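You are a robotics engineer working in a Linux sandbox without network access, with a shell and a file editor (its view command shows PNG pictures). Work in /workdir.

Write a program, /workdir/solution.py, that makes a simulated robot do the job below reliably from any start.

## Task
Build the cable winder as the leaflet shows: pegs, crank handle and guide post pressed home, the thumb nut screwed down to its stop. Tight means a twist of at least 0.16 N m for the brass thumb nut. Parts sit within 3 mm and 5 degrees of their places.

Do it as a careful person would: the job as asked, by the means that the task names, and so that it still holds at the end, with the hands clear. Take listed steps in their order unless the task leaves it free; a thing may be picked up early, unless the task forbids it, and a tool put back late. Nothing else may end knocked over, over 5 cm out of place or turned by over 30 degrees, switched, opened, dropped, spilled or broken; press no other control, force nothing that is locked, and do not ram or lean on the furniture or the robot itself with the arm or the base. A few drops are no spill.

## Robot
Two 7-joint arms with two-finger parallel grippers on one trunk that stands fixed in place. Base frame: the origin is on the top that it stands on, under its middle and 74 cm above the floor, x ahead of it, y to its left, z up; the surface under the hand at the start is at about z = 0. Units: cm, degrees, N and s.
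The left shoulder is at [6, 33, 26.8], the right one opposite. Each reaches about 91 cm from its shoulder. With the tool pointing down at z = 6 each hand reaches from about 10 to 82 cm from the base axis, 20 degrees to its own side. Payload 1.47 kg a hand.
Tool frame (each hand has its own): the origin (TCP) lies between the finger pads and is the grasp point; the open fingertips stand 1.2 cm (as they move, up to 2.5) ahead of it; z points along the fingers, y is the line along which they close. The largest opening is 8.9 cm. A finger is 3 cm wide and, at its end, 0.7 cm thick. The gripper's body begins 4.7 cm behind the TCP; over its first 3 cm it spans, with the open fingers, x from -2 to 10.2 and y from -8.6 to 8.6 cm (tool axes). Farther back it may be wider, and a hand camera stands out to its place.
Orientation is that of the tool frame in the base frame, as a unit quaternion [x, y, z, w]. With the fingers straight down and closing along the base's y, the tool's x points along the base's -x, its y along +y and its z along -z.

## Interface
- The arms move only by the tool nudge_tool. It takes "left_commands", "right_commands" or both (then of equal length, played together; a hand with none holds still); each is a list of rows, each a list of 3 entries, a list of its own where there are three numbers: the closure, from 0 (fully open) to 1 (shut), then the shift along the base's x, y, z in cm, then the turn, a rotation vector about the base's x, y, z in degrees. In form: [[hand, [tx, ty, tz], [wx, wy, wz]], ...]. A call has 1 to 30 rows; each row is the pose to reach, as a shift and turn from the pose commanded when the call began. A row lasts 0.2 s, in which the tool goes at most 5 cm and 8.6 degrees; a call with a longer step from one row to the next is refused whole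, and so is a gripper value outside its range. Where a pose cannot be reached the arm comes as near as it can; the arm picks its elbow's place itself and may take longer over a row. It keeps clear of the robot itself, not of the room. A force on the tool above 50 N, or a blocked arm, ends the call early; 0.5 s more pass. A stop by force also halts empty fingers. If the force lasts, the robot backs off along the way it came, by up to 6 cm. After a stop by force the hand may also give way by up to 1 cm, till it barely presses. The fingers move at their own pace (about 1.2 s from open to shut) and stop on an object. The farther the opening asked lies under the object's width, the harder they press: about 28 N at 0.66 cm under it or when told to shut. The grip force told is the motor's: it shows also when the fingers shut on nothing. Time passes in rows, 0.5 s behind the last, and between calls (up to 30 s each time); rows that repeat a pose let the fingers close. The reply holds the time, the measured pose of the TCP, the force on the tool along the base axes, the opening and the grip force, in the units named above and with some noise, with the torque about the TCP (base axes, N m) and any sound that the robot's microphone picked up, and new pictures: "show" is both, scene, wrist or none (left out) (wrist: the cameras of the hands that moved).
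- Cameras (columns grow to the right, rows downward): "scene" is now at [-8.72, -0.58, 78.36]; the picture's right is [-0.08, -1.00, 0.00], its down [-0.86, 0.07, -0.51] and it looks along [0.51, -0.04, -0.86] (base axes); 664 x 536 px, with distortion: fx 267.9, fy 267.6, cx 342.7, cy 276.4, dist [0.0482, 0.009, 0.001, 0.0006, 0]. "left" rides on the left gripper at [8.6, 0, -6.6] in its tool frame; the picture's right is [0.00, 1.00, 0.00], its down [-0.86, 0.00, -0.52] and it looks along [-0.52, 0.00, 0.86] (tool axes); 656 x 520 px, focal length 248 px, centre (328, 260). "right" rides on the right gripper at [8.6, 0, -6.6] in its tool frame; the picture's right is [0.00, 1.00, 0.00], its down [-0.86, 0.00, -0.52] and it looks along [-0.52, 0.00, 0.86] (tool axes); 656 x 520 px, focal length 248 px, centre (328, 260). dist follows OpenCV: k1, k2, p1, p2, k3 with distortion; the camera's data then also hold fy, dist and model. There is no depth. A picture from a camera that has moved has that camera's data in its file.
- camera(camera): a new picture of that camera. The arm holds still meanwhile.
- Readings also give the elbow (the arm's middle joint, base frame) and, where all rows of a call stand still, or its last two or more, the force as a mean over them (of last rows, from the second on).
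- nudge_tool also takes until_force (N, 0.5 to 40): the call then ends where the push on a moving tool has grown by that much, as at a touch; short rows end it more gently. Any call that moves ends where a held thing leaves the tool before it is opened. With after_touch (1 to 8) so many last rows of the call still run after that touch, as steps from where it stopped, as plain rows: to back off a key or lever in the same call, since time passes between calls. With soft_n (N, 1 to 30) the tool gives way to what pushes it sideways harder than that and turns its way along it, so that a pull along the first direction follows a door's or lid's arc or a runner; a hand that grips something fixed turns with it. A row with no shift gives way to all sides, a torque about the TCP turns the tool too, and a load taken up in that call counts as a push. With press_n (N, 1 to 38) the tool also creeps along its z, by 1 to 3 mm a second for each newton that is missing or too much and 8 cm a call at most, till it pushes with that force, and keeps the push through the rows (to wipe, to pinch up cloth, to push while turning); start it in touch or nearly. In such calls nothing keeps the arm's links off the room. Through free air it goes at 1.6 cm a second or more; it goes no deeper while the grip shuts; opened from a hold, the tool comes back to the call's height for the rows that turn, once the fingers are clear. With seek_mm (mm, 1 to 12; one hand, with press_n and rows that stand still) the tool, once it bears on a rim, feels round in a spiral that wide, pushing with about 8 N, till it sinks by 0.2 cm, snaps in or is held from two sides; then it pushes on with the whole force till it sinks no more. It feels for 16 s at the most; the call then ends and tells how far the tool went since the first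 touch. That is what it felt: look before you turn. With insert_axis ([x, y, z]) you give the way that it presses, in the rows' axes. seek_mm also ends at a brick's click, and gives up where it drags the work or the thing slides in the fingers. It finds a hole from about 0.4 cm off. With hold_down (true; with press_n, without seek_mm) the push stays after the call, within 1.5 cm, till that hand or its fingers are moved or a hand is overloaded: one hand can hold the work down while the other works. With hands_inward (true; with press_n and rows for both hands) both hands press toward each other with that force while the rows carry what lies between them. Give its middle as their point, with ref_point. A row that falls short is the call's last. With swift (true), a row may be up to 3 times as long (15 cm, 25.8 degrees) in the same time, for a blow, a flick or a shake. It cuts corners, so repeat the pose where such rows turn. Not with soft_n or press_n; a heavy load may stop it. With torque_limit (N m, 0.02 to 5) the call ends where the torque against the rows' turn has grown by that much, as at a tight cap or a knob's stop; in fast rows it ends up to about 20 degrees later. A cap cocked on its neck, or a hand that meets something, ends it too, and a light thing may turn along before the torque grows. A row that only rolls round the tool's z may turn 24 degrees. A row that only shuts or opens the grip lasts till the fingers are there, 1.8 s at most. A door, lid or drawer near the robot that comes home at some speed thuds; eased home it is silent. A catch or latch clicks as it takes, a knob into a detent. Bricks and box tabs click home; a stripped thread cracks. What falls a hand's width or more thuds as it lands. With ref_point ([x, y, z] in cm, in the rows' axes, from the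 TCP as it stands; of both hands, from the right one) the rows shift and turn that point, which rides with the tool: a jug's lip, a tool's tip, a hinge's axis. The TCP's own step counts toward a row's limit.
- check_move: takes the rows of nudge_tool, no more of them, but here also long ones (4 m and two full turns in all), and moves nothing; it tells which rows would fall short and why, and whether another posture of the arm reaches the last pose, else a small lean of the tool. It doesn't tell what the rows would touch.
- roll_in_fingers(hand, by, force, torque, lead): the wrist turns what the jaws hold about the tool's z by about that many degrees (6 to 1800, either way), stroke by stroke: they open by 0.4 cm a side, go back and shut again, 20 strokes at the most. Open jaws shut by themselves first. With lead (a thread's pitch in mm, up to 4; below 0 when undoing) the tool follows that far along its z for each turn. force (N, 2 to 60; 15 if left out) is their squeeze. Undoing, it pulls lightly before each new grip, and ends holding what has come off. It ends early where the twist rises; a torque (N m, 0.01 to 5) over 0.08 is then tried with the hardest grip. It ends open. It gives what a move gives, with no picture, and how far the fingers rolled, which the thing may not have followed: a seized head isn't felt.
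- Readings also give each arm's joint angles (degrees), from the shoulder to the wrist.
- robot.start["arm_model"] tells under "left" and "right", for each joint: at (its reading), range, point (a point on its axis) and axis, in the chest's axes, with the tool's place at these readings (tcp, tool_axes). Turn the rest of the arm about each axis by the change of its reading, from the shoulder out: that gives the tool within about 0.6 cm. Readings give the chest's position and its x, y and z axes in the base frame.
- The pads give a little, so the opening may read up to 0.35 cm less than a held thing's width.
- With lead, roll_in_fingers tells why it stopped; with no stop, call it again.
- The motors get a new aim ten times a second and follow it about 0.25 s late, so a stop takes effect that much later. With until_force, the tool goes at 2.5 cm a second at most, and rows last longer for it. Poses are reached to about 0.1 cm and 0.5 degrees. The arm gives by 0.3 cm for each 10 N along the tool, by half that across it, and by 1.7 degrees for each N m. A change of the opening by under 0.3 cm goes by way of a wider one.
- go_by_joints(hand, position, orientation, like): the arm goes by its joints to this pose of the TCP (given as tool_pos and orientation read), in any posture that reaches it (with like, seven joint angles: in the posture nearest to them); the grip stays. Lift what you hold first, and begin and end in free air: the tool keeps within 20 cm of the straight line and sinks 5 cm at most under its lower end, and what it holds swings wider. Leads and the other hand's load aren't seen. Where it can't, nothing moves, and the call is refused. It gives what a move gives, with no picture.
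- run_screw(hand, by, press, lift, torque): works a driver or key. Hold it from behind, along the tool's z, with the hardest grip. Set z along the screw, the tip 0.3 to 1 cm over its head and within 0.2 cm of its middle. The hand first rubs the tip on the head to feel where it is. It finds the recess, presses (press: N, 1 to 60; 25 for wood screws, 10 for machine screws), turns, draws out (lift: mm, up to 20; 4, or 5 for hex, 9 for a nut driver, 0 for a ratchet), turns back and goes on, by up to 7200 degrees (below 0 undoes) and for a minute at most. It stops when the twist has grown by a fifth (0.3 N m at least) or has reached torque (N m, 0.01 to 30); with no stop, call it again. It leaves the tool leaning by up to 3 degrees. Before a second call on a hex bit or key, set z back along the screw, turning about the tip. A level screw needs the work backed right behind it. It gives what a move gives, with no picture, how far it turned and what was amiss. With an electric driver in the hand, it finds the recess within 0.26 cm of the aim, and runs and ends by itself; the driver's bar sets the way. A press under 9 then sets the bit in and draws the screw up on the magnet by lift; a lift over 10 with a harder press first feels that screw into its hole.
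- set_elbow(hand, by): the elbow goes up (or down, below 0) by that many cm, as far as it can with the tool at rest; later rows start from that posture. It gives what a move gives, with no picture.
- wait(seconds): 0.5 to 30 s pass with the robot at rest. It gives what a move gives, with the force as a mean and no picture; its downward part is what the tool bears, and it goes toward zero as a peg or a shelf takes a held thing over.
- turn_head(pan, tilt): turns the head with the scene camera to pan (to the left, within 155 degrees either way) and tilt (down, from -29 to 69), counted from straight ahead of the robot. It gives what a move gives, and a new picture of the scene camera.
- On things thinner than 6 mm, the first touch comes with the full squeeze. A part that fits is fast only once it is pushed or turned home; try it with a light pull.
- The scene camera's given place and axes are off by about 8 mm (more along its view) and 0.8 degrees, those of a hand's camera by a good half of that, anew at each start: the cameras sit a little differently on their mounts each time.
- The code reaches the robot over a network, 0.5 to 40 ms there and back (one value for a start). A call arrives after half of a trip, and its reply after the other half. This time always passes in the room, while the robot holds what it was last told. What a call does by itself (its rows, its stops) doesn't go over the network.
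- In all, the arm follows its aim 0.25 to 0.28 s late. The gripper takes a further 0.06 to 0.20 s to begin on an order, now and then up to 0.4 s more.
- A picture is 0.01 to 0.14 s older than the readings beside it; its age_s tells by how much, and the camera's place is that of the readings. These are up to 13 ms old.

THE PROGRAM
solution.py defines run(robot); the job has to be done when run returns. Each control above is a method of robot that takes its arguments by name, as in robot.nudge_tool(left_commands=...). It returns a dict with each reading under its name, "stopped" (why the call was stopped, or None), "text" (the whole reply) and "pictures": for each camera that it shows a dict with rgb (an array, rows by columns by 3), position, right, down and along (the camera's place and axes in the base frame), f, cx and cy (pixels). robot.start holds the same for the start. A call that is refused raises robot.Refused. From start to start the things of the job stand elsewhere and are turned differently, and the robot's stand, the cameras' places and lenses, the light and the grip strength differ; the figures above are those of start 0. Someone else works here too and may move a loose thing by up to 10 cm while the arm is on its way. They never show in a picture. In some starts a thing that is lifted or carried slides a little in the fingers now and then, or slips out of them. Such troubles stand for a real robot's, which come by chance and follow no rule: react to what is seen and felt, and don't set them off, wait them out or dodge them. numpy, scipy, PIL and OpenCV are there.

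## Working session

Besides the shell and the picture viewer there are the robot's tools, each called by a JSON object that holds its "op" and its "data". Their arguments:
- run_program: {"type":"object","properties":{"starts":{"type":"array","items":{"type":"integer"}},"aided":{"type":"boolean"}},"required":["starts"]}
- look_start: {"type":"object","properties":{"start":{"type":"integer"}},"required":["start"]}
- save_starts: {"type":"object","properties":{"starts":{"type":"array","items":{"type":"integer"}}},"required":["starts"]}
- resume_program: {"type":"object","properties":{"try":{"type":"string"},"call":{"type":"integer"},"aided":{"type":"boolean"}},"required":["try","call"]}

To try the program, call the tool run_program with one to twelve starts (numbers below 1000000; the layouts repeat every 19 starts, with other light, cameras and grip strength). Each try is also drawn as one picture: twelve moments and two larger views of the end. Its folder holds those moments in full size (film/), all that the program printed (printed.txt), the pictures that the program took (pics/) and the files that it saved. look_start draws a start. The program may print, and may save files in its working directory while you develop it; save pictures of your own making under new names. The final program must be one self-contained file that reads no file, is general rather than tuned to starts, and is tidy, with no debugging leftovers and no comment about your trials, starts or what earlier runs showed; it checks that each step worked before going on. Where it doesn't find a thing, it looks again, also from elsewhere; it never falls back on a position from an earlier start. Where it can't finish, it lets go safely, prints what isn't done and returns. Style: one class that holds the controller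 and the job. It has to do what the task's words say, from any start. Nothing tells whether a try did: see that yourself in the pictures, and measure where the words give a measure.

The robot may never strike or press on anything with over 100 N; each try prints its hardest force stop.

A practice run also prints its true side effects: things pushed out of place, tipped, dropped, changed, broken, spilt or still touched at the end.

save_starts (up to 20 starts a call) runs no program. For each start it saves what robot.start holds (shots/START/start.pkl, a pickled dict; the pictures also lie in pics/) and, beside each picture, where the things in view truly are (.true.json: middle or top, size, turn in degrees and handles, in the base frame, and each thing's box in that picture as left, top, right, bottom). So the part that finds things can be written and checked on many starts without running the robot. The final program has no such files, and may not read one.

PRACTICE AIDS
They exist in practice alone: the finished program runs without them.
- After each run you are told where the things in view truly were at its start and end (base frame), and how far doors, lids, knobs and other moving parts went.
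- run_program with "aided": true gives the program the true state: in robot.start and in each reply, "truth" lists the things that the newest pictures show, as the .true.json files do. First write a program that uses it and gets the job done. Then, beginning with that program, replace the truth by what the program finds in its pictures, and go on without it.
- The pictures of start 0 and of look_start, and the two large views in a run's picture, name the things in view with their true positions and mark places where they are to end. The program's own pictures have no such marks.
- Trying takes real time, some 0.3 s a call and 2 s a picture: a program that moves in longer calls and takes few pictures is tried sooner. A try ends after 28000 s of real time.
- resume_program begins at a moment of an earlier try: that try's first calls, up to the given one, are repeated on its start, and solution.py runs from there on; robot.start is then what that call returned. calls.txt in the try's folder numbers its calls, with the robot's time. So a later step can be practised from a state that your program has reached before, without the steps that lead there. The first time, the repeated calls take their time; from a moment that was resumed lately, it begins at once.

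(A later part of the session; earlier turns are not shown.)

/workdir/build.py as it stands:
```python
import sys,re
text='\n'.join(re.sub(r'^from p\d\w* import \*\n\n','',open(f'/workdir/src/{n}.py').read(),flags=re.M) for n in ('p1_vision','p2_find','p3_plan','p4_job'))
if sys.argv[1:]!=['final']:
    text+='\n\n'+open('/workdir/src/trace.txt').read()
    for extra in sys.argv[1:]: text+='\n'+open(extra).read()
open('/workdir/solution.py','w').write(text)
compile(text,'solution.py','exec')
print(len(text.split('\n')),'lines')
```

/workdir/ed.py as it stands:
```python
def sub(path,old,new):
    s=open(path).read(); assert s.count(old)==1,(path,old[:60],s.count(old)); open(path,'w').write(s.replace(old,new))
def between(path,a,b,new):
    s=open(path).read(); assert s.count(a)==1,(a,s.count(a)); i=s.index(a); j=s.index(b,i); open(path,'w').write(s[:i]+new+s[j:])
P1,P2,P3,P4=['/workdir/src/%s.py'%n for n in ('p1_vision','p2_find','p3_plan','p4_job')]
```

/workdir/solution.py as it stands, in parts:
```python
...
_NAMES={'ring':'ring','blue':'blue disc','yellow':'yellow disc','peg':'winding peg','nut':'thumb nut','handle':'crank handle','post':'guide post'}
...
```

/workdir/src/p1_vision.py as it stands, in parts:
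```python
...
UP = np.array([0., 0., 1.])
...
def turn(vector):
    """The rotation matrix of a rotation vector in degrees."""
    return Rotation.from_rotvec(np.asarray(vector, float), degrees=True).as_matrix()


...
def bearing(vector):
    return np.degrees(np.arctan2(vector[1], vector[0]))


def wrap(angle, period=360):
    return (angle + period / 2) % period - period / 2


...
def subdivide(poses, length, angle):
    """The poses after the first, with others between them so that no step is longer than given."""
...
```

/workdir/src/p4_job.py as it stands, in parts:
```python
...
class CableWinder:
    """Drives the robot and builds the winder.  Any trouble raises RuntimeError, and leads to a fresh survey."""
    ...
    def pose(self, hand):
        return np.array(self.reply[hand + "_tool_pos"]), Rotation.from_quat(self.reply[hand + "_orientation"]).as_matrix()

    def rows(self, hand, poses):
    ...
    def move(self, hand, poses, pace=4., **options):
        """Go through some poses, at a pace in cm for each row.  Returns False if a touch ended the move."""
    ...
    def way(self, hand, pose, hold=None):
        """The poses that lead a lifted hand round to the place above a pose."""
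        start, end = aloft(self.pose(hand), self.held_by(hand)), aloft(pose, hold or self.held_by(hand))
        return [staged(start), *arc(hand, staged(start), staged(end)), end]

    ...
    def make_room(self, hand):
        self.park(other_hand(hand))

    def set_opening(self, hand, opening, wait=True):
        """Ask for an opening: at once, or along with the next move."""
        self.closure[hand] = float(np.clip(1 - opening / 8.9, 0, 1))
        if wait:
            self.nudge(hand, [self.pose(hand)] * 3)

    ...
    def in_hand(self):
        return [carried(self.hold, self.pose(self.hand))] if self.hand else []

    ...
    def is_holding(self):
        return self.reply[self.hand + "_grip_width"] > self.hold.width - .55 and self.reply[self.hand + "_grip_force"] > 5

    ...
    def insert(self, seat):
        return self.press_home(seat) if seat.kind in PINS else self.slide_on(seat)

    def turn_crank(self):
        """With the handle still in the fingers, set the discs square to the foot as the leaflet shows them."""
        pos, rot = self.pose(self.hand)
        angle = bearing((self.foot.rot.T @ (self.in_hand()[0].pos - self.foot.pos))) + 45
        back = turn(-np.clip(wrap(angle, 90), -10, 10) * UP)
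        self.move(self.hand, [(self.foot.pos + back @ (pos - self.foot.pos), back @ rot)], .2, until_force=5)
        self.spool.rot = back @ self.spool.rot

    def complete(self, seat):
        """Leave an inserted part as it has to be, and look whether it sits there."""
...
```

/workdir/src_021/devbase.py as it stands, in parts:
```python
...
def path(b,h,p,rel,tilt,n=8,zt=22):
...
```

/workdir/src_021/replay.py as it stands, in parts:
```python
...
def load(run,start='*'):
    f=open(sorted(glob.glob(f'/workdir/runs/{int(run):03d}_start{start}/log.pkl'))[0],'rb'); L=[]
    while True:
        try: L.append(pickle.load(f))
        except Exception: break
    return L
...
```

```bash
cd /workdir; grep -v "^   *[0-9]* t[0-9]\|^   *[0-9]* check" runs/024_start21/printed.txt | cut -c1-210 | grep -v "track_part \[\|track_winder \[" | head -120
```

```text
RECOVER 
SURVEY 
  * is_seated ('ring', False, array([0.01, 0.  , 0.06, 0.  ])) ['0.17/424']
  * take_stock missing []; block[ 26.5  -19.45  -0.  ] blue[14.91 18.57 -0.  ] yellow[35.39 21.96  0.  ] ring[30.46  1.58 -0.  ] nut[ 24.69 -34.32  -0.  ] post[37.23 -4.94  0.  ] handle[ 34.73 -22.93   0.  ] pe
PICK left ring at [30.46  1.58 -0.  ] tilt -18 swing 37 cost 0.0
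  * track_hold ring [0.54 0.04 3.12] [-0.31 -0.01 -0.95] first 0.73 best 0.73 TRUE [ 0.35 -0.06  2.54] tilt 0/0 err [0.   0.1  0.01] ['0.73/84']
MOUNT left ring at [12.9  -5.15  4.9 ] tilt -18 swing 38 cost 0.0
  * track_hold ring [0.54 0.05 3.1 ] [-0.32 -0.01 -0.95] first 0.84 best 0.84 TRUE [0.4  0.   2.53] tilt 1/1 err [-0.05  0.04  0.01] ['0.84/79']
  * track_hold ring [0.53 0.04 3.11] [-0.31 -0.01 -0.95] first 0.78 best 0.78 TRUE [0.36 0.04 2.47] tilt 1/1 err [-0.   -0.01  0.08] ['0.78/84']
  * is_seated ('ring', True, array([ 0.  , -0.  , -0.01, -0.  ])) ['0.80/74']
The ring is mounted.
  * complete [12.87 -4.93] 92.6 spool 93.2 ['0.80/74']
PICK left blue at [14.91 18.57 -0.  ] tilt -18 swing 23 cost 0.0
  * track_hold blue [ 1.15 -0.    4.57] [-0.3  -0.   -0.96] first 0.62 best 0.62 TRUE [ 0.67 -0.04  3.04] tilt 0/1 err [ 0.01  0.03 -0.  ] ['0.28/253']
MOUNT left blue at [12.87 -4.93  3.  ] tilt -17 swing -7 cost 0.4
  * track_hold blue [1.22 0.02 4.62] [-0.31  0.   -0.95] first 0.68 best 0.68 TRUE [ 0.72 -0.03  3.06] tilt 1/1 err [-0.    0.06  0.03] ['0.68/235']
  * track_hold blue [1.21 0.04 4.59] [-0.31 -0.   -0.95] first 0.65 best 0.65 TRUE [ 0.71 -0.    3.07] tilt 0/0 err [ 0.    0.04 -0.  ] ['0.23/251']
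  * is_seated ('blue', True, array([ 0.  ,  0.01, -0.03, -0.04])) ['0.89/258']
The blue is mounted.
  * complete [12.88 -4.97] 92.6 spool 92.4 ['0.89/258']
PICK left peg at [39.86  2.06  0.  ] tilt 0 swing -93 cost 0.0
  * track_hold peg [-0.02 -0.03  4.88] [ 0.01  0.   -1.  ] first 0.68 best 0.68 TRUE [0.04 0.01 2.18] tilt 1/0 err [-0.03 -0.03  0.06] ['0.68/98']
MOUNT left peg at [ 9.91 -5.1   3.2 ] tilt 0 swing -94 cost 0.9
  * track_hold peg [-0.06 -0.01  4.89] [ 0.02  0.   -1.  ] first 0.61 best 0.61 TRUE [ 0.05 -0.02  2.26] tilt 1/1 err [-0.06  0.01 -0.01] ['0.34/91']
  * track_hold peg [ 0.01 -0.01  4.87] [ 0.  0. -1.] first 0.62 best 0.62 TRUE [-0.06  0.    2.22] tilt 1/1 err [ 0.07 -0.01  0.01] ['0.36/84']
  * is_seated ('peg', True, array([-0.  , -0.01,  0.26, -0.  ])) ['0.86/88']
The peg is mounted.
  * complete [12.9  -4.98] 92.2 spool 97.4 ['0.86/88']
PICK left peg at [26.32  5.72  0.  ] tilt 0 swing 83 cost 0.0
  * track_hold peg [-0.1  -0.    4.83] [ 0.01  0.   -1.  ] first 0.66 best 0.66 TRUE [-0.03 -0.03  2.13] tilt 0/0 err [-0.04  0.03  0.06] ['0.66/96']
MOUNT left peg at [15.87 -4.59  3.2 ] tilt 1 swing 82 cost 0.7
  * track_hold peg [-0.1  -0.01  4.84] [ 0.01  0.01 -1.  ] first 0.63 best 0.63 TRUE [-0.01  0.03  2.19] tilt 0/0 err [-0.06 -0.03  0.01] ['0.33/95']
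  * track_hold peg [-0.06 -0.02  4.82] [-0.  0. -1.] first 0.64 best 0.64 TRUE [-0.07 -0.02  2.2 ] tilt 0/1 err [ 0.01  0.01 -0.02] ['0.44/84']
  * is_seated ('peg', True, array([-0.  , -0.01,  0.22, -0.  ])) ['0.81/87']
The peg is mounted.
  * complete [12.84 -4.95] 92.7 spool 94.0 ['0.81/87']
PICK right peg at [ 44.48 -18.74  -0.  ] tilt 0 swing 10 cost 0.0
Trouble: the right hand touched something on its way down.
RECOVER 
SURVEY 
  * is_seated ('peg', False, array([-0.01, -0.01,  0.33,  0.  ])) ['0.15/358']
  * is_seated ('peg', False, array([-0.01, -0.01,  0.42,  0.  ])) ['0.17/429']
  * take_stock missing []; block[ 26.51 -19.46  -0.  ] yellow[35.39 21.96  0.  ] nut[ 24.69 -34.36  -0.  ] post[37.24 -4.94  0.  ] handle[ 34.72 -22.98   0.  ] peg[ 44.5  -18.76   0.  ] peg[25.67 22.7   0.  ] [
PICK right peg at [ 44.5  -18.76   0.  ] tilt 0 swing 55 cost 0.0
  * track_hold peg [ 0.02 -0.01  4.81] [-0. -0. -1.] first 0.87 best 0.87 TRUE [ 0.09 -0.    2.11] tilt 0/0 err [-0.07 -0.01  0.06] ['0.87/98']
MOUNT right peg at [12.68 -1.95  3.2 ] tilt -0 swing 16 cost 1.6
Trouble: the right hand was stopped in row 15 (right hand): the held thing left the tool; the commanded pose is now the measured one.
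RECOVER 
SURVEY 
  * is_seated ('peg', False, array([-0.01,  0.  ,  0.09, -0.  ])) ['0.10/356']
  * is_seated ('peg', False, array([-0.  , -0.01,  0.48,  0.  ])) ['0.19/430']
  * take_stock missing []; block[ 26.51 -19.48  -0.  ] yellow[35.4  21.96  0.  ] nut[ 24.7  -34.38  -0.  ] post[37.25 -4.93  0.  ] handle[ 34.76 -22.93   0.  ] peg[25.68 22.72  0.  ] peg[45.79  3.22  0.7 ] ['0.
PICK right peg at [25.68 22.72  0.  ] tilt 0 swing 19 cost 0.4
  * track_hold peg [ 0.03 -0.01  4.88] [ 0.01  0.01 -1.  ] first 0.80 best 0.80 TRUE [0.06 0.03 2.18] tilt 0/0 err [ 0.   -0.03  0.06] ['0.80/95']
MOUNT right peg at [12.68 -1.96  3.2 ] tilt 1 swing 16 cost 2.3
  * track_hold peg [-0.   -0.01  4.86] [ 0.02  0.   -1.  ] first 0.84 best 0.84 TRUE [ 0.04 -0.06  2.2 ] tilt 0/1 err [0.02 0.07 0.02] ['0.84/95']
  * track_hold peg [ 0.01 -0.03  4.89] [ 0.02  0.   -1.  ] first 0.84 best 0.84 TRUE [ 0.07 -0.01  2.21] tilt 1/0 err [-0.01 -0.02  0.04] ['0.84/95']
  * is_seated ('peg', True, array([-0.  , -0.  ,  0.04, -0.  ])) ['0.92/90']
The peg is mounted.
  * complete [12.89 -5.07] 92.7 spool 90.1 ['0.92/90']
PICK left peg at [45.79  3.22  0.7 ] tilt 18 swing -44 cost 3.3
  * track_hold peg [ 1.76 -0.    3.02] [-0.95  0.01 -0.31] first 0.61 best 0.61 TRUE [-0.68  0.01  2.11] tilt 90/90 err [-0.07  0.    0.08] ['0.45/108']
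SET_DOWN 
  * track_hold peg [ 1.77 -0.    3.01] [-0.95  0.   -0.3 ] first 0.70 best 0.70 TRUE [-0.71 -0.01  2.17] tilt 90/91 err [-0.04  0.01  0.05] ['0.70/108']
PICK left peg at [31.5  -4.14  0.7 ] tilt 55 swing -38 cost 0.0
  * track_hold peg [0.94 0.09 5.08] [-0.57 -0.01 -0.82] first 0.79 best 0.79 TRUE [-0.58 -0.01  2.9 ] tilt 90/90 err [0.01 0.07 0.01] ['0.79/92']
MOUNT left peg at [12.88 -8.02  3.2 ] tilt -35 swing 6 cost 1.6
Trouble: the left hand was stopped in row 14 (left hand): the held thing left the tool; the commanded pose is now the measured one.
RECOVER 
SURVEY 
  * is_seated ('peg', False, array([ 0.02,  0.02,  0.39, -0.  ])) ['0.15/431']
  * take_stock missing []; block[ 26.5  -19.47  -0.  ] yellow[35.39 21.96  0.  ] nut[ 24.69 -34.34  -0.  ] post[37.23 -4.93  0.  ] handle[ 34.74 -22.97   0.  ] peg[24.45  7.22  0.7 ] ['0.27/108']
PICK right peg at [24.45  7.22  0.7 ] tilt 55 swing 39 cost 0.0
  * track_hold peg [0.84 0.03 5.06] [-0.57 -0.02 -0.82] first 0.67 best 0.67 TRUE [-0.61  0.04  2.94] tilt 90/90 err [-0.04 -0.06 -0.06] ['0.67/99']
MOUNT right peg at [12.89 -7.99  3.2 ] tilt -34 swing -114 cost 4.0
  * track_hold peg [0.85 0.04 5.05] [-0.57 -0.01 -0.82] first 0.73 best 0.73 TRUE [-0.65  0.05  2.93] tilt 1/1 err [ 0.   -0.04 -0.05] ['0.73/100']
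  * track_hold peg [0.86 0.05 5.06] [-0.57 -0.02 -0.82] first 0.65 best 0.65 TRUE [-0.66  0.    2.92] tilt 1/1 err [ 0.02 -0.01 -0.03] ['0.45/87']
  * is_seated ('peg', True, array([ 0.02,  0.02,  0.14, -0.  ])) ['0.95/84']
The peg is mounted.
  * complete [12.81 -4.9 ] 93.0 spool 92.5 ['0.95/84']
PICK left yellow at [35.39 21.96  0.  ] tilt -18 swing -12 cost 0.0
  * track_hold yellow [0.92 0.   4.17] [-0.3  -0.   -0.95] first 0.68 best 0.68 TRUE [0.51 0.01 2.95] tilt 0/0 err [ 0.04 -0.01  0.06] ['0.68/249']
MOUNT left yellow at [12.81 -4.9   7.6 ] tilt -18 swing 37 cost 0.3
Trouble: the left hand was stopped in row 16 (left hand): the held thing left the tool; the commanded pose is now the measured one.
RECOVER 
SURVEY 
  * is_seated ('yellow', False, array([-0.04, -0.01,  0.1 ,  0.26])) ['0.23/1279']
  * take_stock missing []; block[ 26.51 -19.46  -0.  ] yellow[26.23 -0.91  0.  ] nut[ 24.68 -34.36  -0.  ] post[37.25 -4.95  0.  ] handle[ 34.74 -22.98   0.  ] ['0.78/400']
PICK right yellow at [26.23 -0.91  0.  ] tilt -18 swing -1 cost 0.0
  * track_hold yellow [0.99 0.02 4.07] [-0.3  -0.   -0.95] first 0.88 best 0.88 TRUE [0.66 0.02 2.81] tilt 0/0 err [-0.05 -0.    0.09] ['0.88/246']
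MOUNT right yellow at [12.85 -4.97  7.6 ] tilt -18 swing -29 cost 0.2
  * track_hold yellow [0.98 0.02 4.06] [-0.3  -0.   -0.95] first 0.87 best 0.87 TRUE [ 0.64 -0.02  2.86] tilt 0/0 err [-0.04  0.03  0.03] ['0.87/247']
  * track_hold yellow [0.98 0.01 4.06] [-0.3  -0.   -0.95] first 0.86 best 0.86 TRUE [ 0.67 -0.01  2.89] tilt 0/0 err [-0.06  0.02  0.  ] ['0.86/247']
  * is_seated ('yellow', True, array([-0.01, -0.01,  0.  ,  0.04])) ['0.90/286']
The yellow is mounted.
  * complete [12.82 -5.01] 92.8 spool 92.1 ['0.90/286']
PICK left nut at [ 24.68 -34.36  -0.  ] tilt 0 swing 74 cost 6.8
  * track_hold nut [0.   0.01 2.74] [-0.01  0.   -1.  ] first 0.71 best 0.71 TRUE [-0.04 -0.03  2.04] tilt 0/1 err [ 0.04  0.04 -0.01] ['0.71/85']
MOUNT left nut at [12.82 -5.01 11.  ] tilt -1 swing 82 cost 0.0
  * track_hold nut [ 0.   -0.    2.73] [-0.01  0.   -1.  ] first 0.66 best 0.66 TRUE [-0.1  -0.04  2.  ] tilt 1/0 err [0.1  0.04 0.02] ['0.66/85']
  * track_hold nut [ 0.01 -0.01  2.74] [-0.02  0.   -1.  ] first 0.67 best 0.67 TRUE [-0.14 -0.04  2.07] tilt 1/0 err [ 0.14  0.03 -0.04] ['0.67/85']
TIGHTEN 
  * is_seated ('nut', True, array([ 0.  , -0.02, -0.07,  0.  ])) ['0.80/85']
The nut is mounted.
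  * complete [12.85 -5.  ] 92.4 spool 91.7 ['0.80/85']
PICK right handle at [ 34.74 -22.98   0.  ] tilt 0 swing -19 cost 0.0
  * track_hold handle [-0.13  0.04  5.36] [ 0.01 -0.   -1.  ] first 0.91 best 0.91 TRUE [-0.09  0.02  2.66] tilt 1/0 err [-0.02  0.02  0.05] ['0.91/82']
MOUNT right handle at [15.24 -2.43  7.65] tilt 0 swing -26 cost 0.4
  * track_hold handle [-0.12  0.03  5.39] [ 0. -0. -1.] first 0.85 best 0.85 TRUE [-0.06 -0.04  2.71] tilt 1/0 err [-0.05  0.06  0.03] ['0.85/82']
  * track_hold handle [-0.13  0.04  5.37] [ 0.01  0.   -1.  ] first 0.77 best 0.77 TRUE [0.01 0.02 2.7 ] tilt 0/1 err [-0.12  0.03  0.02] ['0.77/82']
  * is_seated ('handle', True, array([-0.  ,  0.  ,  0.02, -0.  ])) ['0.93/67']
The handle is mounted.
  * complete [12.81 -5.09] 92.5 spool 93.8 ['0.93/67']
PICK right post at [37.25 -4.95  0.  ] tilt -18 swing -12 cost 0.0
  * track_hold post [1.91 0.08 7.04] [-0.31 -0.01 -0.95] first 0.79 best 0.79 TRUE [0.85 0.06 3.59] tilt 1/1 err [-0.06 -0.02  0.07] ['0.79/117']
MOUNT right post at [12.45  3.4   0.55] tilt -18 swing -16 cost 0.0
  * track_hold post [1.91 0.09 7.06] [-0.31 -0.01 -0.95] first 0.82 best 0.82 TRUE [0.92 0.02 3.63] tilt 0/0 err [-0.12  0.03  0.06] ['0.82/117']
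  * track_hold post [1.87 0.11 7.05] [-0.31 -0.02 -0.95] first 0.85 best 0.85 TRUE [0.93 0.05 3.59] tilt 0/1 err [-0.15  0.01  0.08] ['0.85/117']
  * is_seated ('post', True, array([ 0.02, -0.  , -0.29, -0.  ])) ['0.84/85']
The post is mounted.
```

```bash
cd /workdir; grep -n "touched something" -B8 runs/024_start21/printed.txt | cut -c1-220; grep -n "\* complete\|^MOUNT" runs/024_start16/printed.txt | cut -c1-120; grep -n "MOUNT.*handle" -A32 runs/024_start16/printed.txt | cut -c1-220; grep -n "\* complete" runs/024_start34/printed.txt | cut -c1-120
```

```text
183-   152 t302 nudge r 1 [44.5, -18.65, 17.36] F [-0.2, 0.0, 0.7] w 3.14 0.2 e56 show=wrist  
184-  * track_part [ 44.48 -18.74  -0.  ] ['0.88'] ['0.88/92']
185-   153 t306 nudge r 6 [44.38, -18.83, 9.37] F [-0.7, -0.5, 0.4] w 3.14 0.1 e56 until_force=6  
186-   154 t306 nudge r 1 [44.39, -18.82, 9.38] F [0.0, -0.7, 0.3] w 3.14 0.1 e56 show=wrist  
187-  * track_part [ 44.47 -18.75  -0.  ] ['0.80'] ['0.80/94']
188-   155 t307 nudge r 1 [44.42, -18.84, 8.58] F [0.1, 0.9, -0.5] w 3.14 0.0 e56 until_force=6  
189-   156 t309 nudge r 3 [44.6, -18.8, 5.5] F [-0.5, 1.3, 0.6] w 3.14 0.0 e55 until_force=6  
190-   157 t310 nudge r 1 [44.56, -18.73, 5.22] F [0.2, 0.4, 0.2] w 3.14 0.1 e55 until_force=6 stopped in row 1 (right hand): the force on the tool changed by as muc 
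191:Trouble: the right hand touched something on its way down.
43:MOUNT left ring at [19.03  2.29  4.9 ] tilt -1 swing 52 cost 1.2
64:  * complete [19.03  2.33] 151.6 spool 150.0 ['0.95/75']
79:MOUNT left blue at [19.03  2.33  3.  ] tilt -19 swing -8 cost 0.3
102:  * complete [19.03  2.3 ] 150.9 spool 149.8 ['0.92/272']
117:MOUNT left peg at [21.62  0.78  3.2 ] tilt 0 swing 34 cost 0.9
139:  * complete [18.99  2.33] 151.7 spool 145.7 ['0.79/89']
157:MOUNT right peg at [16.51  4.02  3.2 ] tilt 0 swing 72 cost 0.7
178:  * complete [19.04  2.3 ] 151.7 spool 140.5 ['0.88/89']
198:MOUNT right peg at [20.95  4.6   3.2 ] tilt -35 swing -17 cost 1.0
219:  * complete [18.95  2.22] 151.8 spool 141.6 ['0.92/84']
237:MOUNT left peg at [17.13 -0.1   3.2 ] tilt -35 swing -55 cost 4.7
259:  * complete [19.11  2.38] 151.3 spool 143.7 ['0.88/83']
275:MOUNT left yellow at [19.11  2.38  7.6 ] tilt -18 swing -14 cost 0.5
298:  * complete [19.04  2.35] 151.4 spool 140.8 ['0.66/284']
314:MOUNT left nut at [19.04  2.35 11.  ] tilt -1 swing 88 cost 0.0
342:  * complete [19.13  2.67] 153.6 spool 137.1 ['0.95/85']
358:MOUNT right handle at [19.03  6.13  7.65] tilt 1 swing 20 cost 0.9
380:  * complete [19.19  2.62] 153.8 spool 141.2 ['0.79/57']
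395:MOUNT right post at [11.57  6.38  0.55] tilt -0 swing 87 cost 0.0
416:  * complete [19.27  2.63] 153.3 spool 140.8 ['0.76/93']
358:MOUNT right handle at [19.03  6.13  7.65] tilt 1 swing 20 cost 0.9
359-   288 t688 nudge r 15 [19.06, 6.17, 19.48] F [-0.1, 0.5, -0.9] w 1.58 17.2 e56  
360-   289 t689 nudge r 1 [19.06, 6.12, 19.47] F [0.4, 0.4, 0.1] w 1.58 17.2 e56 show=wrist  
361-  * track_hold handle [ 0.02 -0.02  5.21] [ 0.01  0.01 -1.  ] first 0.73 best 0.73 TRUE [ 0.06 -0.07  2.47] tilt 1/0 err [-0.01  0.06  0.09] ['0.73/83']
362-  * track_winder [19.22  2.64] 153.9 spool [-0.02  0.01] 136.5 ['0.85/458']
363-   290 t691 nudge r 3 [19.12, 6.02, 15.41] F [0.2, -0.6, -0.6] w 1.58 17.4 e56 until_force=6  
364-   291 t692 nudge r 1 [19.03, 6.0, 14.85] F [-0.2, -0.1, 0.8] w 1.58 16.6 e57 until_force=6  
365-   292 t693 nudge r 1 [19.02, 6.0, 14.86] F [-0.8, -0.1, -0.1] w 1.58 17.4 e57 show=wrist  
366-  * track_hold handle [ 0.01 -0.05  5.21] [ 0.01  0.01 -1.  ] first 0.82 best 0.82 TRUE [ 0.08 -0.03  2.46] tilt 0/0 err [-0.03  0.01  0.1 ] ['0.82/83']
367-  * track_winder [19.17  2.6 ] 153.9 spool [-0.01  0.04] 136.8 ['0.80/384']
368-   293 t694 nudge r 1 [19.12, 6.05, 14.45] F [-0.6, -0.5, 0.4] w 1.58 17.1 e57 until_force=6  
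369-   294 t695 nudge r 1 [19.13, 6.05, 14.3] F [1.1, 0.2, -0.1] w 1.58 17.3 e57 until_force=6  
370-   295 t695 nudge r 1 [19.01, 6.04, 14.11] F [0.2, -0.1, -0.7] w 1.58 17.1 e56 until_force=6  
371-   296 t696 nudge r 1 [19.01, 5.92, 13.99] F [0.5, 1.2, 0.0] w 1.58 16.9 e56 until_force=6  
372-   297 t698 nudge r 14 [19.14, 5.94, 13.46] F [0.4, -0.5, -0.3] w 1.58 17.0 e56 until_force=5 stopped in row 8 (right hand): the force on the tool changed by as muc 
373-   298 t700 nudge r 8 [19.16, 6.12, 12.78] F [-1.7, -5.4, 12.1] w 1.58 16.9 e56 press_n=13  snap
374-   299 t702 nudge r 4 [18.73, 6.14, 12.76] F [2.4, -3.3, 11.6] w 1.58 17.0 e56 until_force=5  
375-   300 t704 nudge r 3 [18.73, 6.14, 12.8] F [-0.2, 0.0, 0.1] w 2.56 0.1 e56  
376-   301 t705 nudge r 4 [18.45, 5.89, 16.9] F [-0.4, -0.2, -0.4] w 2.56 0.0 e57  
377-   302 t706 nudge r 1 [18.46, 5.99, 16.84] F [0.5, -0.7, 0.7] w 2.56 0.0 e56 show=wrist  
378-  * is_seated ('handle', True, array([-0.  ,  0.  , -0.14,  0.  ])) ['0.79/57']
379-The handle is mounted.
380-  * complete [19.19  2.62] 153.8 spool 141.2 ['0.79/57']
381-PICK right post at [34.43 -0.2   0.  ] tilt 0 swing 86 cost 0.0
382-   305 t714 nudge r 9 [34.39, -0.26, 17.55] F [0.3, -0.4, -0.6] w 3.57 0.0 e56  
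383-   306 t715 nudge r 1 [34.37, -0.27, 17.54] F [0.0, 0.1, 0.1] w 3.57 0.1 e56 show=wrist  
384-  * track_part [34.42 -0.21  0.  ] ['0.99'] ['0.99/101']
385-   307 t718 nudge r 5 [34.52, -0.36, 10.94] F [0.2, 0.2, -0.7] w 3.57 0.1 e56 until_force=6  
386-   308 t719 nudge r 1 [34.5, -0.34, 10.95] F [0.1, 0.6, -0.3] w 3.57 0.0 e56 show=wrist  
387-  * track_part [34.46 -0.27  0.  ] ['0.97'] ['0.97/109']
388-   309 t720 nudge r 1 [34.43, -0.29, 10.4] F [0.3, 0.3, 0.3] w 3.57 0.0 e55 until_force=6  
389-   310 t721 nudge r 2 [34.49, -0.19, 7.63] F [-0.6, -0.9, -0.8] w 3.57 0.1 e55 until_force=6  
390-   311 t722 nudge r 1 [34.47, -0.19, 6.88] F [-0.4, 0.6, -0.4] w 3.57 0.1 e54 until_force=6  
67:  * complete [26.24  4.5 ] -89.0 spool -89.3 ['0.85/74']
108:  * complete [26.17  4.55] -88.9 spool -92.4 ['0.79/273']
146:  * complete [26.21  4.5 ] -88.7 spool -92.9 ['0.78/87']
182:  * complete [26.21  4.56] -88.8 spool -95.9 ['0.82/87']
227:  * complete [26.33  4.55] -88.4 spool -102.2 ['0.95/84']
272:  * complete [26.21  4.48] -88.7 spool -101.0 ['0.88/69']
312:  * complete [26.23  4.53] -88.8 spool -101.4 ['0.90/285']
354:  * complete [26.11  4.56] -88.7 spool -101.3 ['0.94/86']
391:  * complete [26.15  4.57] -88.8 spool -94.2 ['0.98/57']
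427:  * complete [26.17  4.74] -88.9 spool -94.5 ['0.85/93']
```

View /workdir/runs/024_start16/film.png

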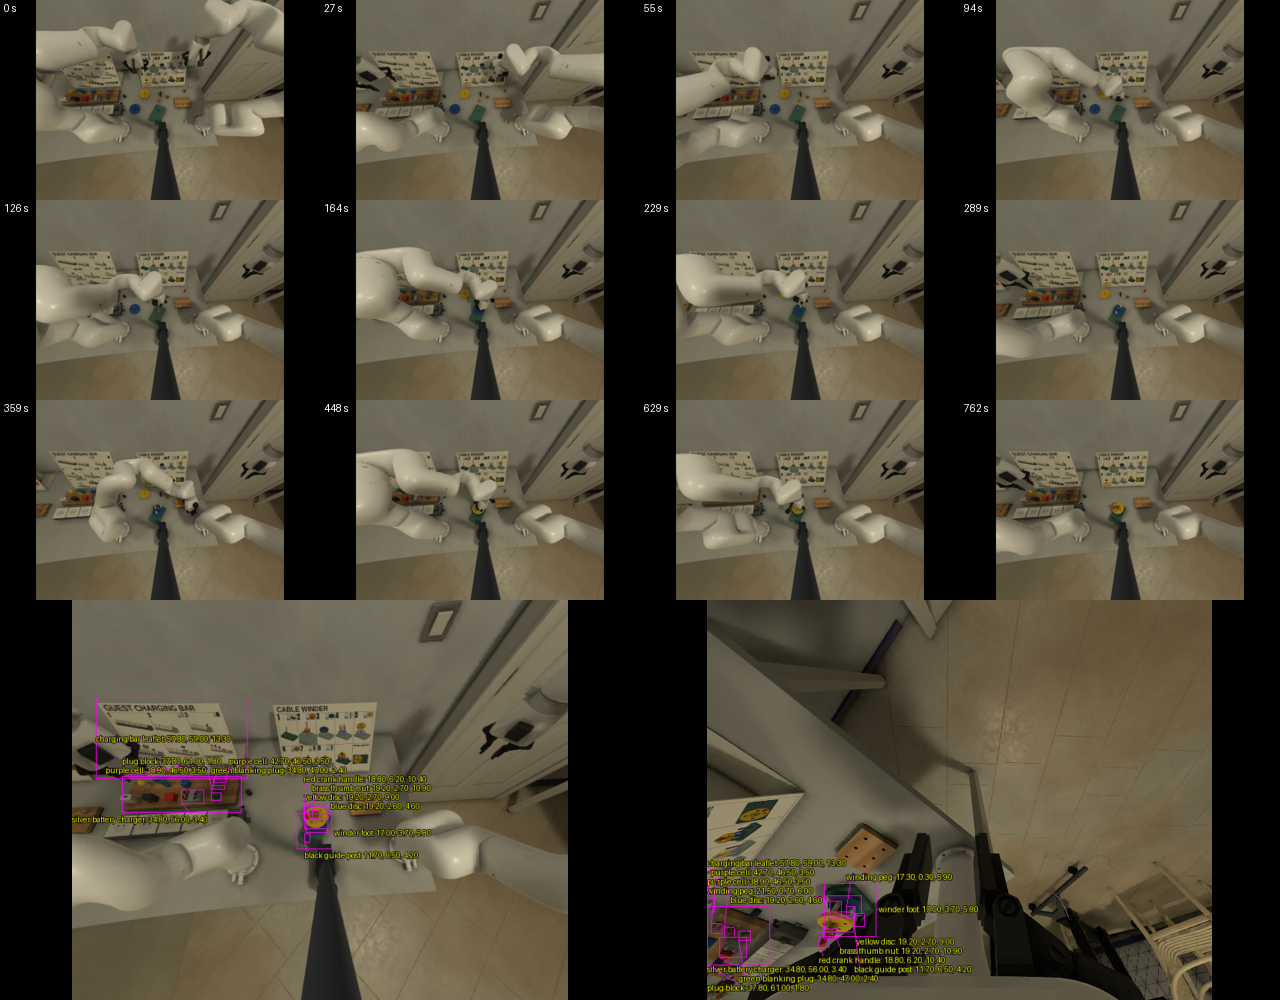

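```bash
cd /workdir; cat > t26.py <<'E'
import sys,glob,re; sys.path.insert(0,'src')
from replay import *
np.set_printoptions(precision=1,suppress=True)
import os
K=['bearing ring','blue disc','yellow disc','winding peg','thumb nut','crank handle','guide post']
n=0
for d in sorted(glob.glob('runs/0[12]*_start*')):
    run,s=re.match(r'runs/(\d+)_start(\d+)',d).groups()
    if not os.path.exists(d+'/log.pkl') or int(run)<int(sys.argv[1]): continue
    L=load(run,s)
    if len(L)<100: continue
    n+=1
    if not L[0][2].get('truth'): continue
    held=None
    for i,(name,k,r) in enumerate(L):
        if 'thud' in str(r.get('heard')) or 'left the tool' in str(r.get('stopped')):
            if i and 'thud' in str(L[i-1][2].get('heard')) or 'thud' in str(L[i-2][2].get('heard')): continue
            h='left' if 'left_commands' in k else 'right'
            before=[x for x in L[:i] if x[2].get('truth')][-1][2]
            hb=np.array(before[h+'_tool_pos']); T=[t for t in before['truth'] if any(q in t['name'] for q in K)]
            t=min(T,key=lambda t:np.linalg.norm(t['centre']-hb))
            old=[x['centre'] for y in L[:i] for x in y[2].get('truth') or [] if x['name']==t['name']]
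            new={}
            for y in L[i+1:i+32]:
                for x in y[2].get('truth') or []:
                    if x['name']==t['name'] and min(np.linalg.norm(np.array(x['centre'])-o) for o in old)>.5: new.setdefault('a',x)
            x=new.get('a'); p=np.array(r[h+'_tool_pos'])
            print(run,s,i,t['name'],'hand',p,r.get('heard'),'->',x and (np.array(x['centre']),x['tilt'],'dist %.1f'%np.linalg.norm((x['centre']-p)[:2])))
print(n,'runs')
E
python3 t26.py 10
```

```text
019 0 74 blue disc hand [19.  13.9 19. ] thud -> None
019 0 146 winding peg hand [ 39.  -16.4  15.8] None -> None
019 1 240 yellow disc hand [42.1 17.4 18.3] None -> None
019 11 73 blue disc hand [24.6 13.9 12.4] None -> NoneTraceback (most recent call last):
  File "/workdir/t26.py", line 20, in <module>
    hb=np.array(before[h+'_tool_pos']); T=[t for t in before['truth'] if any(q in t['name'] for q in K)]
                ~~~~~~^^^^^^^^^^^^^^^
KeyError: 'left_tool_pos'
```

```bash
cd /workdir; python3 - <<'E'
import re
s=open('t26.py').read()
s=s.replace("if x[2].get('truth')][-1][2]","if x[2].get('truth') and 'left_tool_pos' in x[2] and x[2].get('pictures')][-1][2]")
s=s.replace("old=[x['centre'] for y in L[:i] for x","old=[x['centre'] for y in L[:i] if y[2].get('pictures') for x")
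s=s.replace("for y in L[i+1:i+32]:","for y in [y for y in L[i+1:i+45] if y[2].get('pictures')][:8]:")
open('t26.py','w').write(s)
E
python3 t26.py 10
```

```text
019 0 74 blue disc hand [19.  13.9 19. ] thud -> None
019 0 146 winding peg hand [ 39.  -16.4  15.8] None -> None
019 1 240 yellow disc hand [42.1 17.4 18.3] None -> None
019 11 73 blue disc hand [24.6 13.9 12.4] None -> None
019 11 204 winding peg hand [19.5 -3.2 19.2] thud -> (array([24.1, -7.5,  2.7]), 0, 'dist 6.3')
019 5 418 black guide post hand [ 32.1 -11.9  16.7] None -> (array([ 30. , -11.9,   0.9]), 86, 'dist 2.1')
019 5 466 black guide post hand [ 26.4 -12.   15.6] None -> (array([ 31.8, -11.6,   0.9]), 86, 'dist 5.4')
019 6 128 winding peg hand [43.9 -9.7 17.2] None -> None
021 15 138 winding peg hand [ 14.  -15.5  19.1] thud -> None
021 16 141 winding peg hand [ 38.4 -12.8  19.2] thud -> (array([ 41.6, -21.1,   0.7]), 90, 'dist 8.9')
021 21 46 orange bearing ring hand [13.5 -5.3 17.7] thud -> (array([20.1, -6.5,  0.6]), 180, 'dist 6.7')
021 24 390 black guide post hand [ 32.  -12.7  10.7] None -> (array([ 32.9, -16.7,   0.9]), 86, 'dist 4.1')
021 24 467 black guide post hand [ 31.9 -12.   21.2] thud -> (array([33.9, -9.3,  0.9]), 86, 'dist 3.4')
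021 24 693 black guide post hand [ 32.1 -12.   19.1] None -> None
021 36 158 winding peg hand [ 34.1 -18.7  19.5] thud -> (array([ 30. , -24.2,   2.5]), 90, 'dist 6.9')
024 21 202 winding peg hand [12.7 -1.8 19. ] thud -> (array([45.3,  5.8,  0.7]), 90, 'dist 33.5')
024 21 297 winding peg hand [25.6 -7.4 18.6] thud -> (array([24.9,  4.7,  0.7]), 90, 'dist 12.1')
024 21 369 yellow disc hand [17.5 -5.3 18.6] thud -> (array([26.2, -0.9,  1.3]), 0, 'dist 9.7')
36 runs
```

```bash
cd /workdir; cat > /tmp/e3.py <<'E'
from ed import *
between(P4,'    def turn_crank(self):','    def complete(self, seat):','''    def turn_crank(self):
        """With the handle still in the fingers, set the discs square to the foot as the leaflet shows them."""
        def spool_yaw():
            return bearing(self.in_hand()[0].pos - self.foot.pos) + 45

        for _ in range(3):
            pos, rot = self.pose(self.hand)
            angle = wrap(bearing(self.foot.rot[:, 0]) - spool_yaw(), 90)
            back = turn(np.clip(angle, -10, 10) * UP)
            if abs(angle) > 1.5:
                self.move(self.hand, [(self.foot.pos + back @ (pos - self.foot.pos), back @ rot)], .2, until_force=6)
        self.spool.rot = turn(spool_yaw() * UP)

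''')
E
PYTHONPATH=/workdir python3 /tmp/e3.py
cat > src/drop.txt <<'E'
# ---- recovery test: lets go of some parts on their way, unknown to the job
import random as _rnd
_travel=CableWinder.travel
_drops={}
_P={'ring':.6,'blue':.4,'peg':.3,'yellow':.4,'nut':.7,'handle':.5,'post':.5}
def _dropping(s,hand,pose):
    key=len(s.done)
    if s.hand==hand and s.is_holding() and key not in _drops:
        _drops[key]=1
        if _rnd.random()<_P[s.hold.kind]:
            s.make_room(hand); s.parked.discard(hand)
            steps=subdivide([s.pose(hand),*s.way(hand,pose)],3,6.5); n=_rnd.randrange(len(steps))+1
            if n>4: s.move(hand,steps[:n-4],3.01)
            part=steps[max(0,n-4):n+2]; rows=s.rows(hand,part)
            for r in rows[hand+'_commands'][-5:]: r[0]=1-(s.hold.width+.7)/8.9
            s.reply=s.robot.nudge_tool(**rows); c=s.closure[hand]
            s.set_opening(hand,s.hold.width+.7); s.set_opening(hand,8.9*(1-c)); at=s.pose(hand)[0]
            s.robot.wait(seconds=2); s.reply=s.robot.nudge_tool(**s.rows(hand,[s.pose(hand)]),show='both')
            print('DROPPED',s.hold.kind,'at',at,[(np.array(t['centre']),t['tilt']) for t in s.reply.get('truth') or [] if _NAMES[s.hold.kind] in t['name']])
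            raise RuntimeError('test drop')
    return _travel(s,hand,pose)
CableWinder.travel=_dropping
E
python3 build.py src/drop.txt; sed -i 's/\^Trouble\\|/^Trouble\\|^DROPPED\\|/' sumr.sh; cat sumr.sh
```

```text
1551 lines
#!/bin/bash
# short account of tries: sumr.sh RUN
for d in $(ls -d /workdir/runs/$1_start* | sort -t t -k3 -n); do echo "== $(basename $d) $(tail -1 $d/calls.txt)"; grep "^Trouble\|^DROPPED\|^Not done\|^The cable\|CRASH\|Error\|^SET_DOWN\|REFUSED\|^cpu" $d/printed.txt | cut -c1-200 | uniq -c; echo "   seeks $(grep -c seek_mm $d/printed.txt), aligns $(grep -c '\* track_winder' $d/printed.txt)"; done
```

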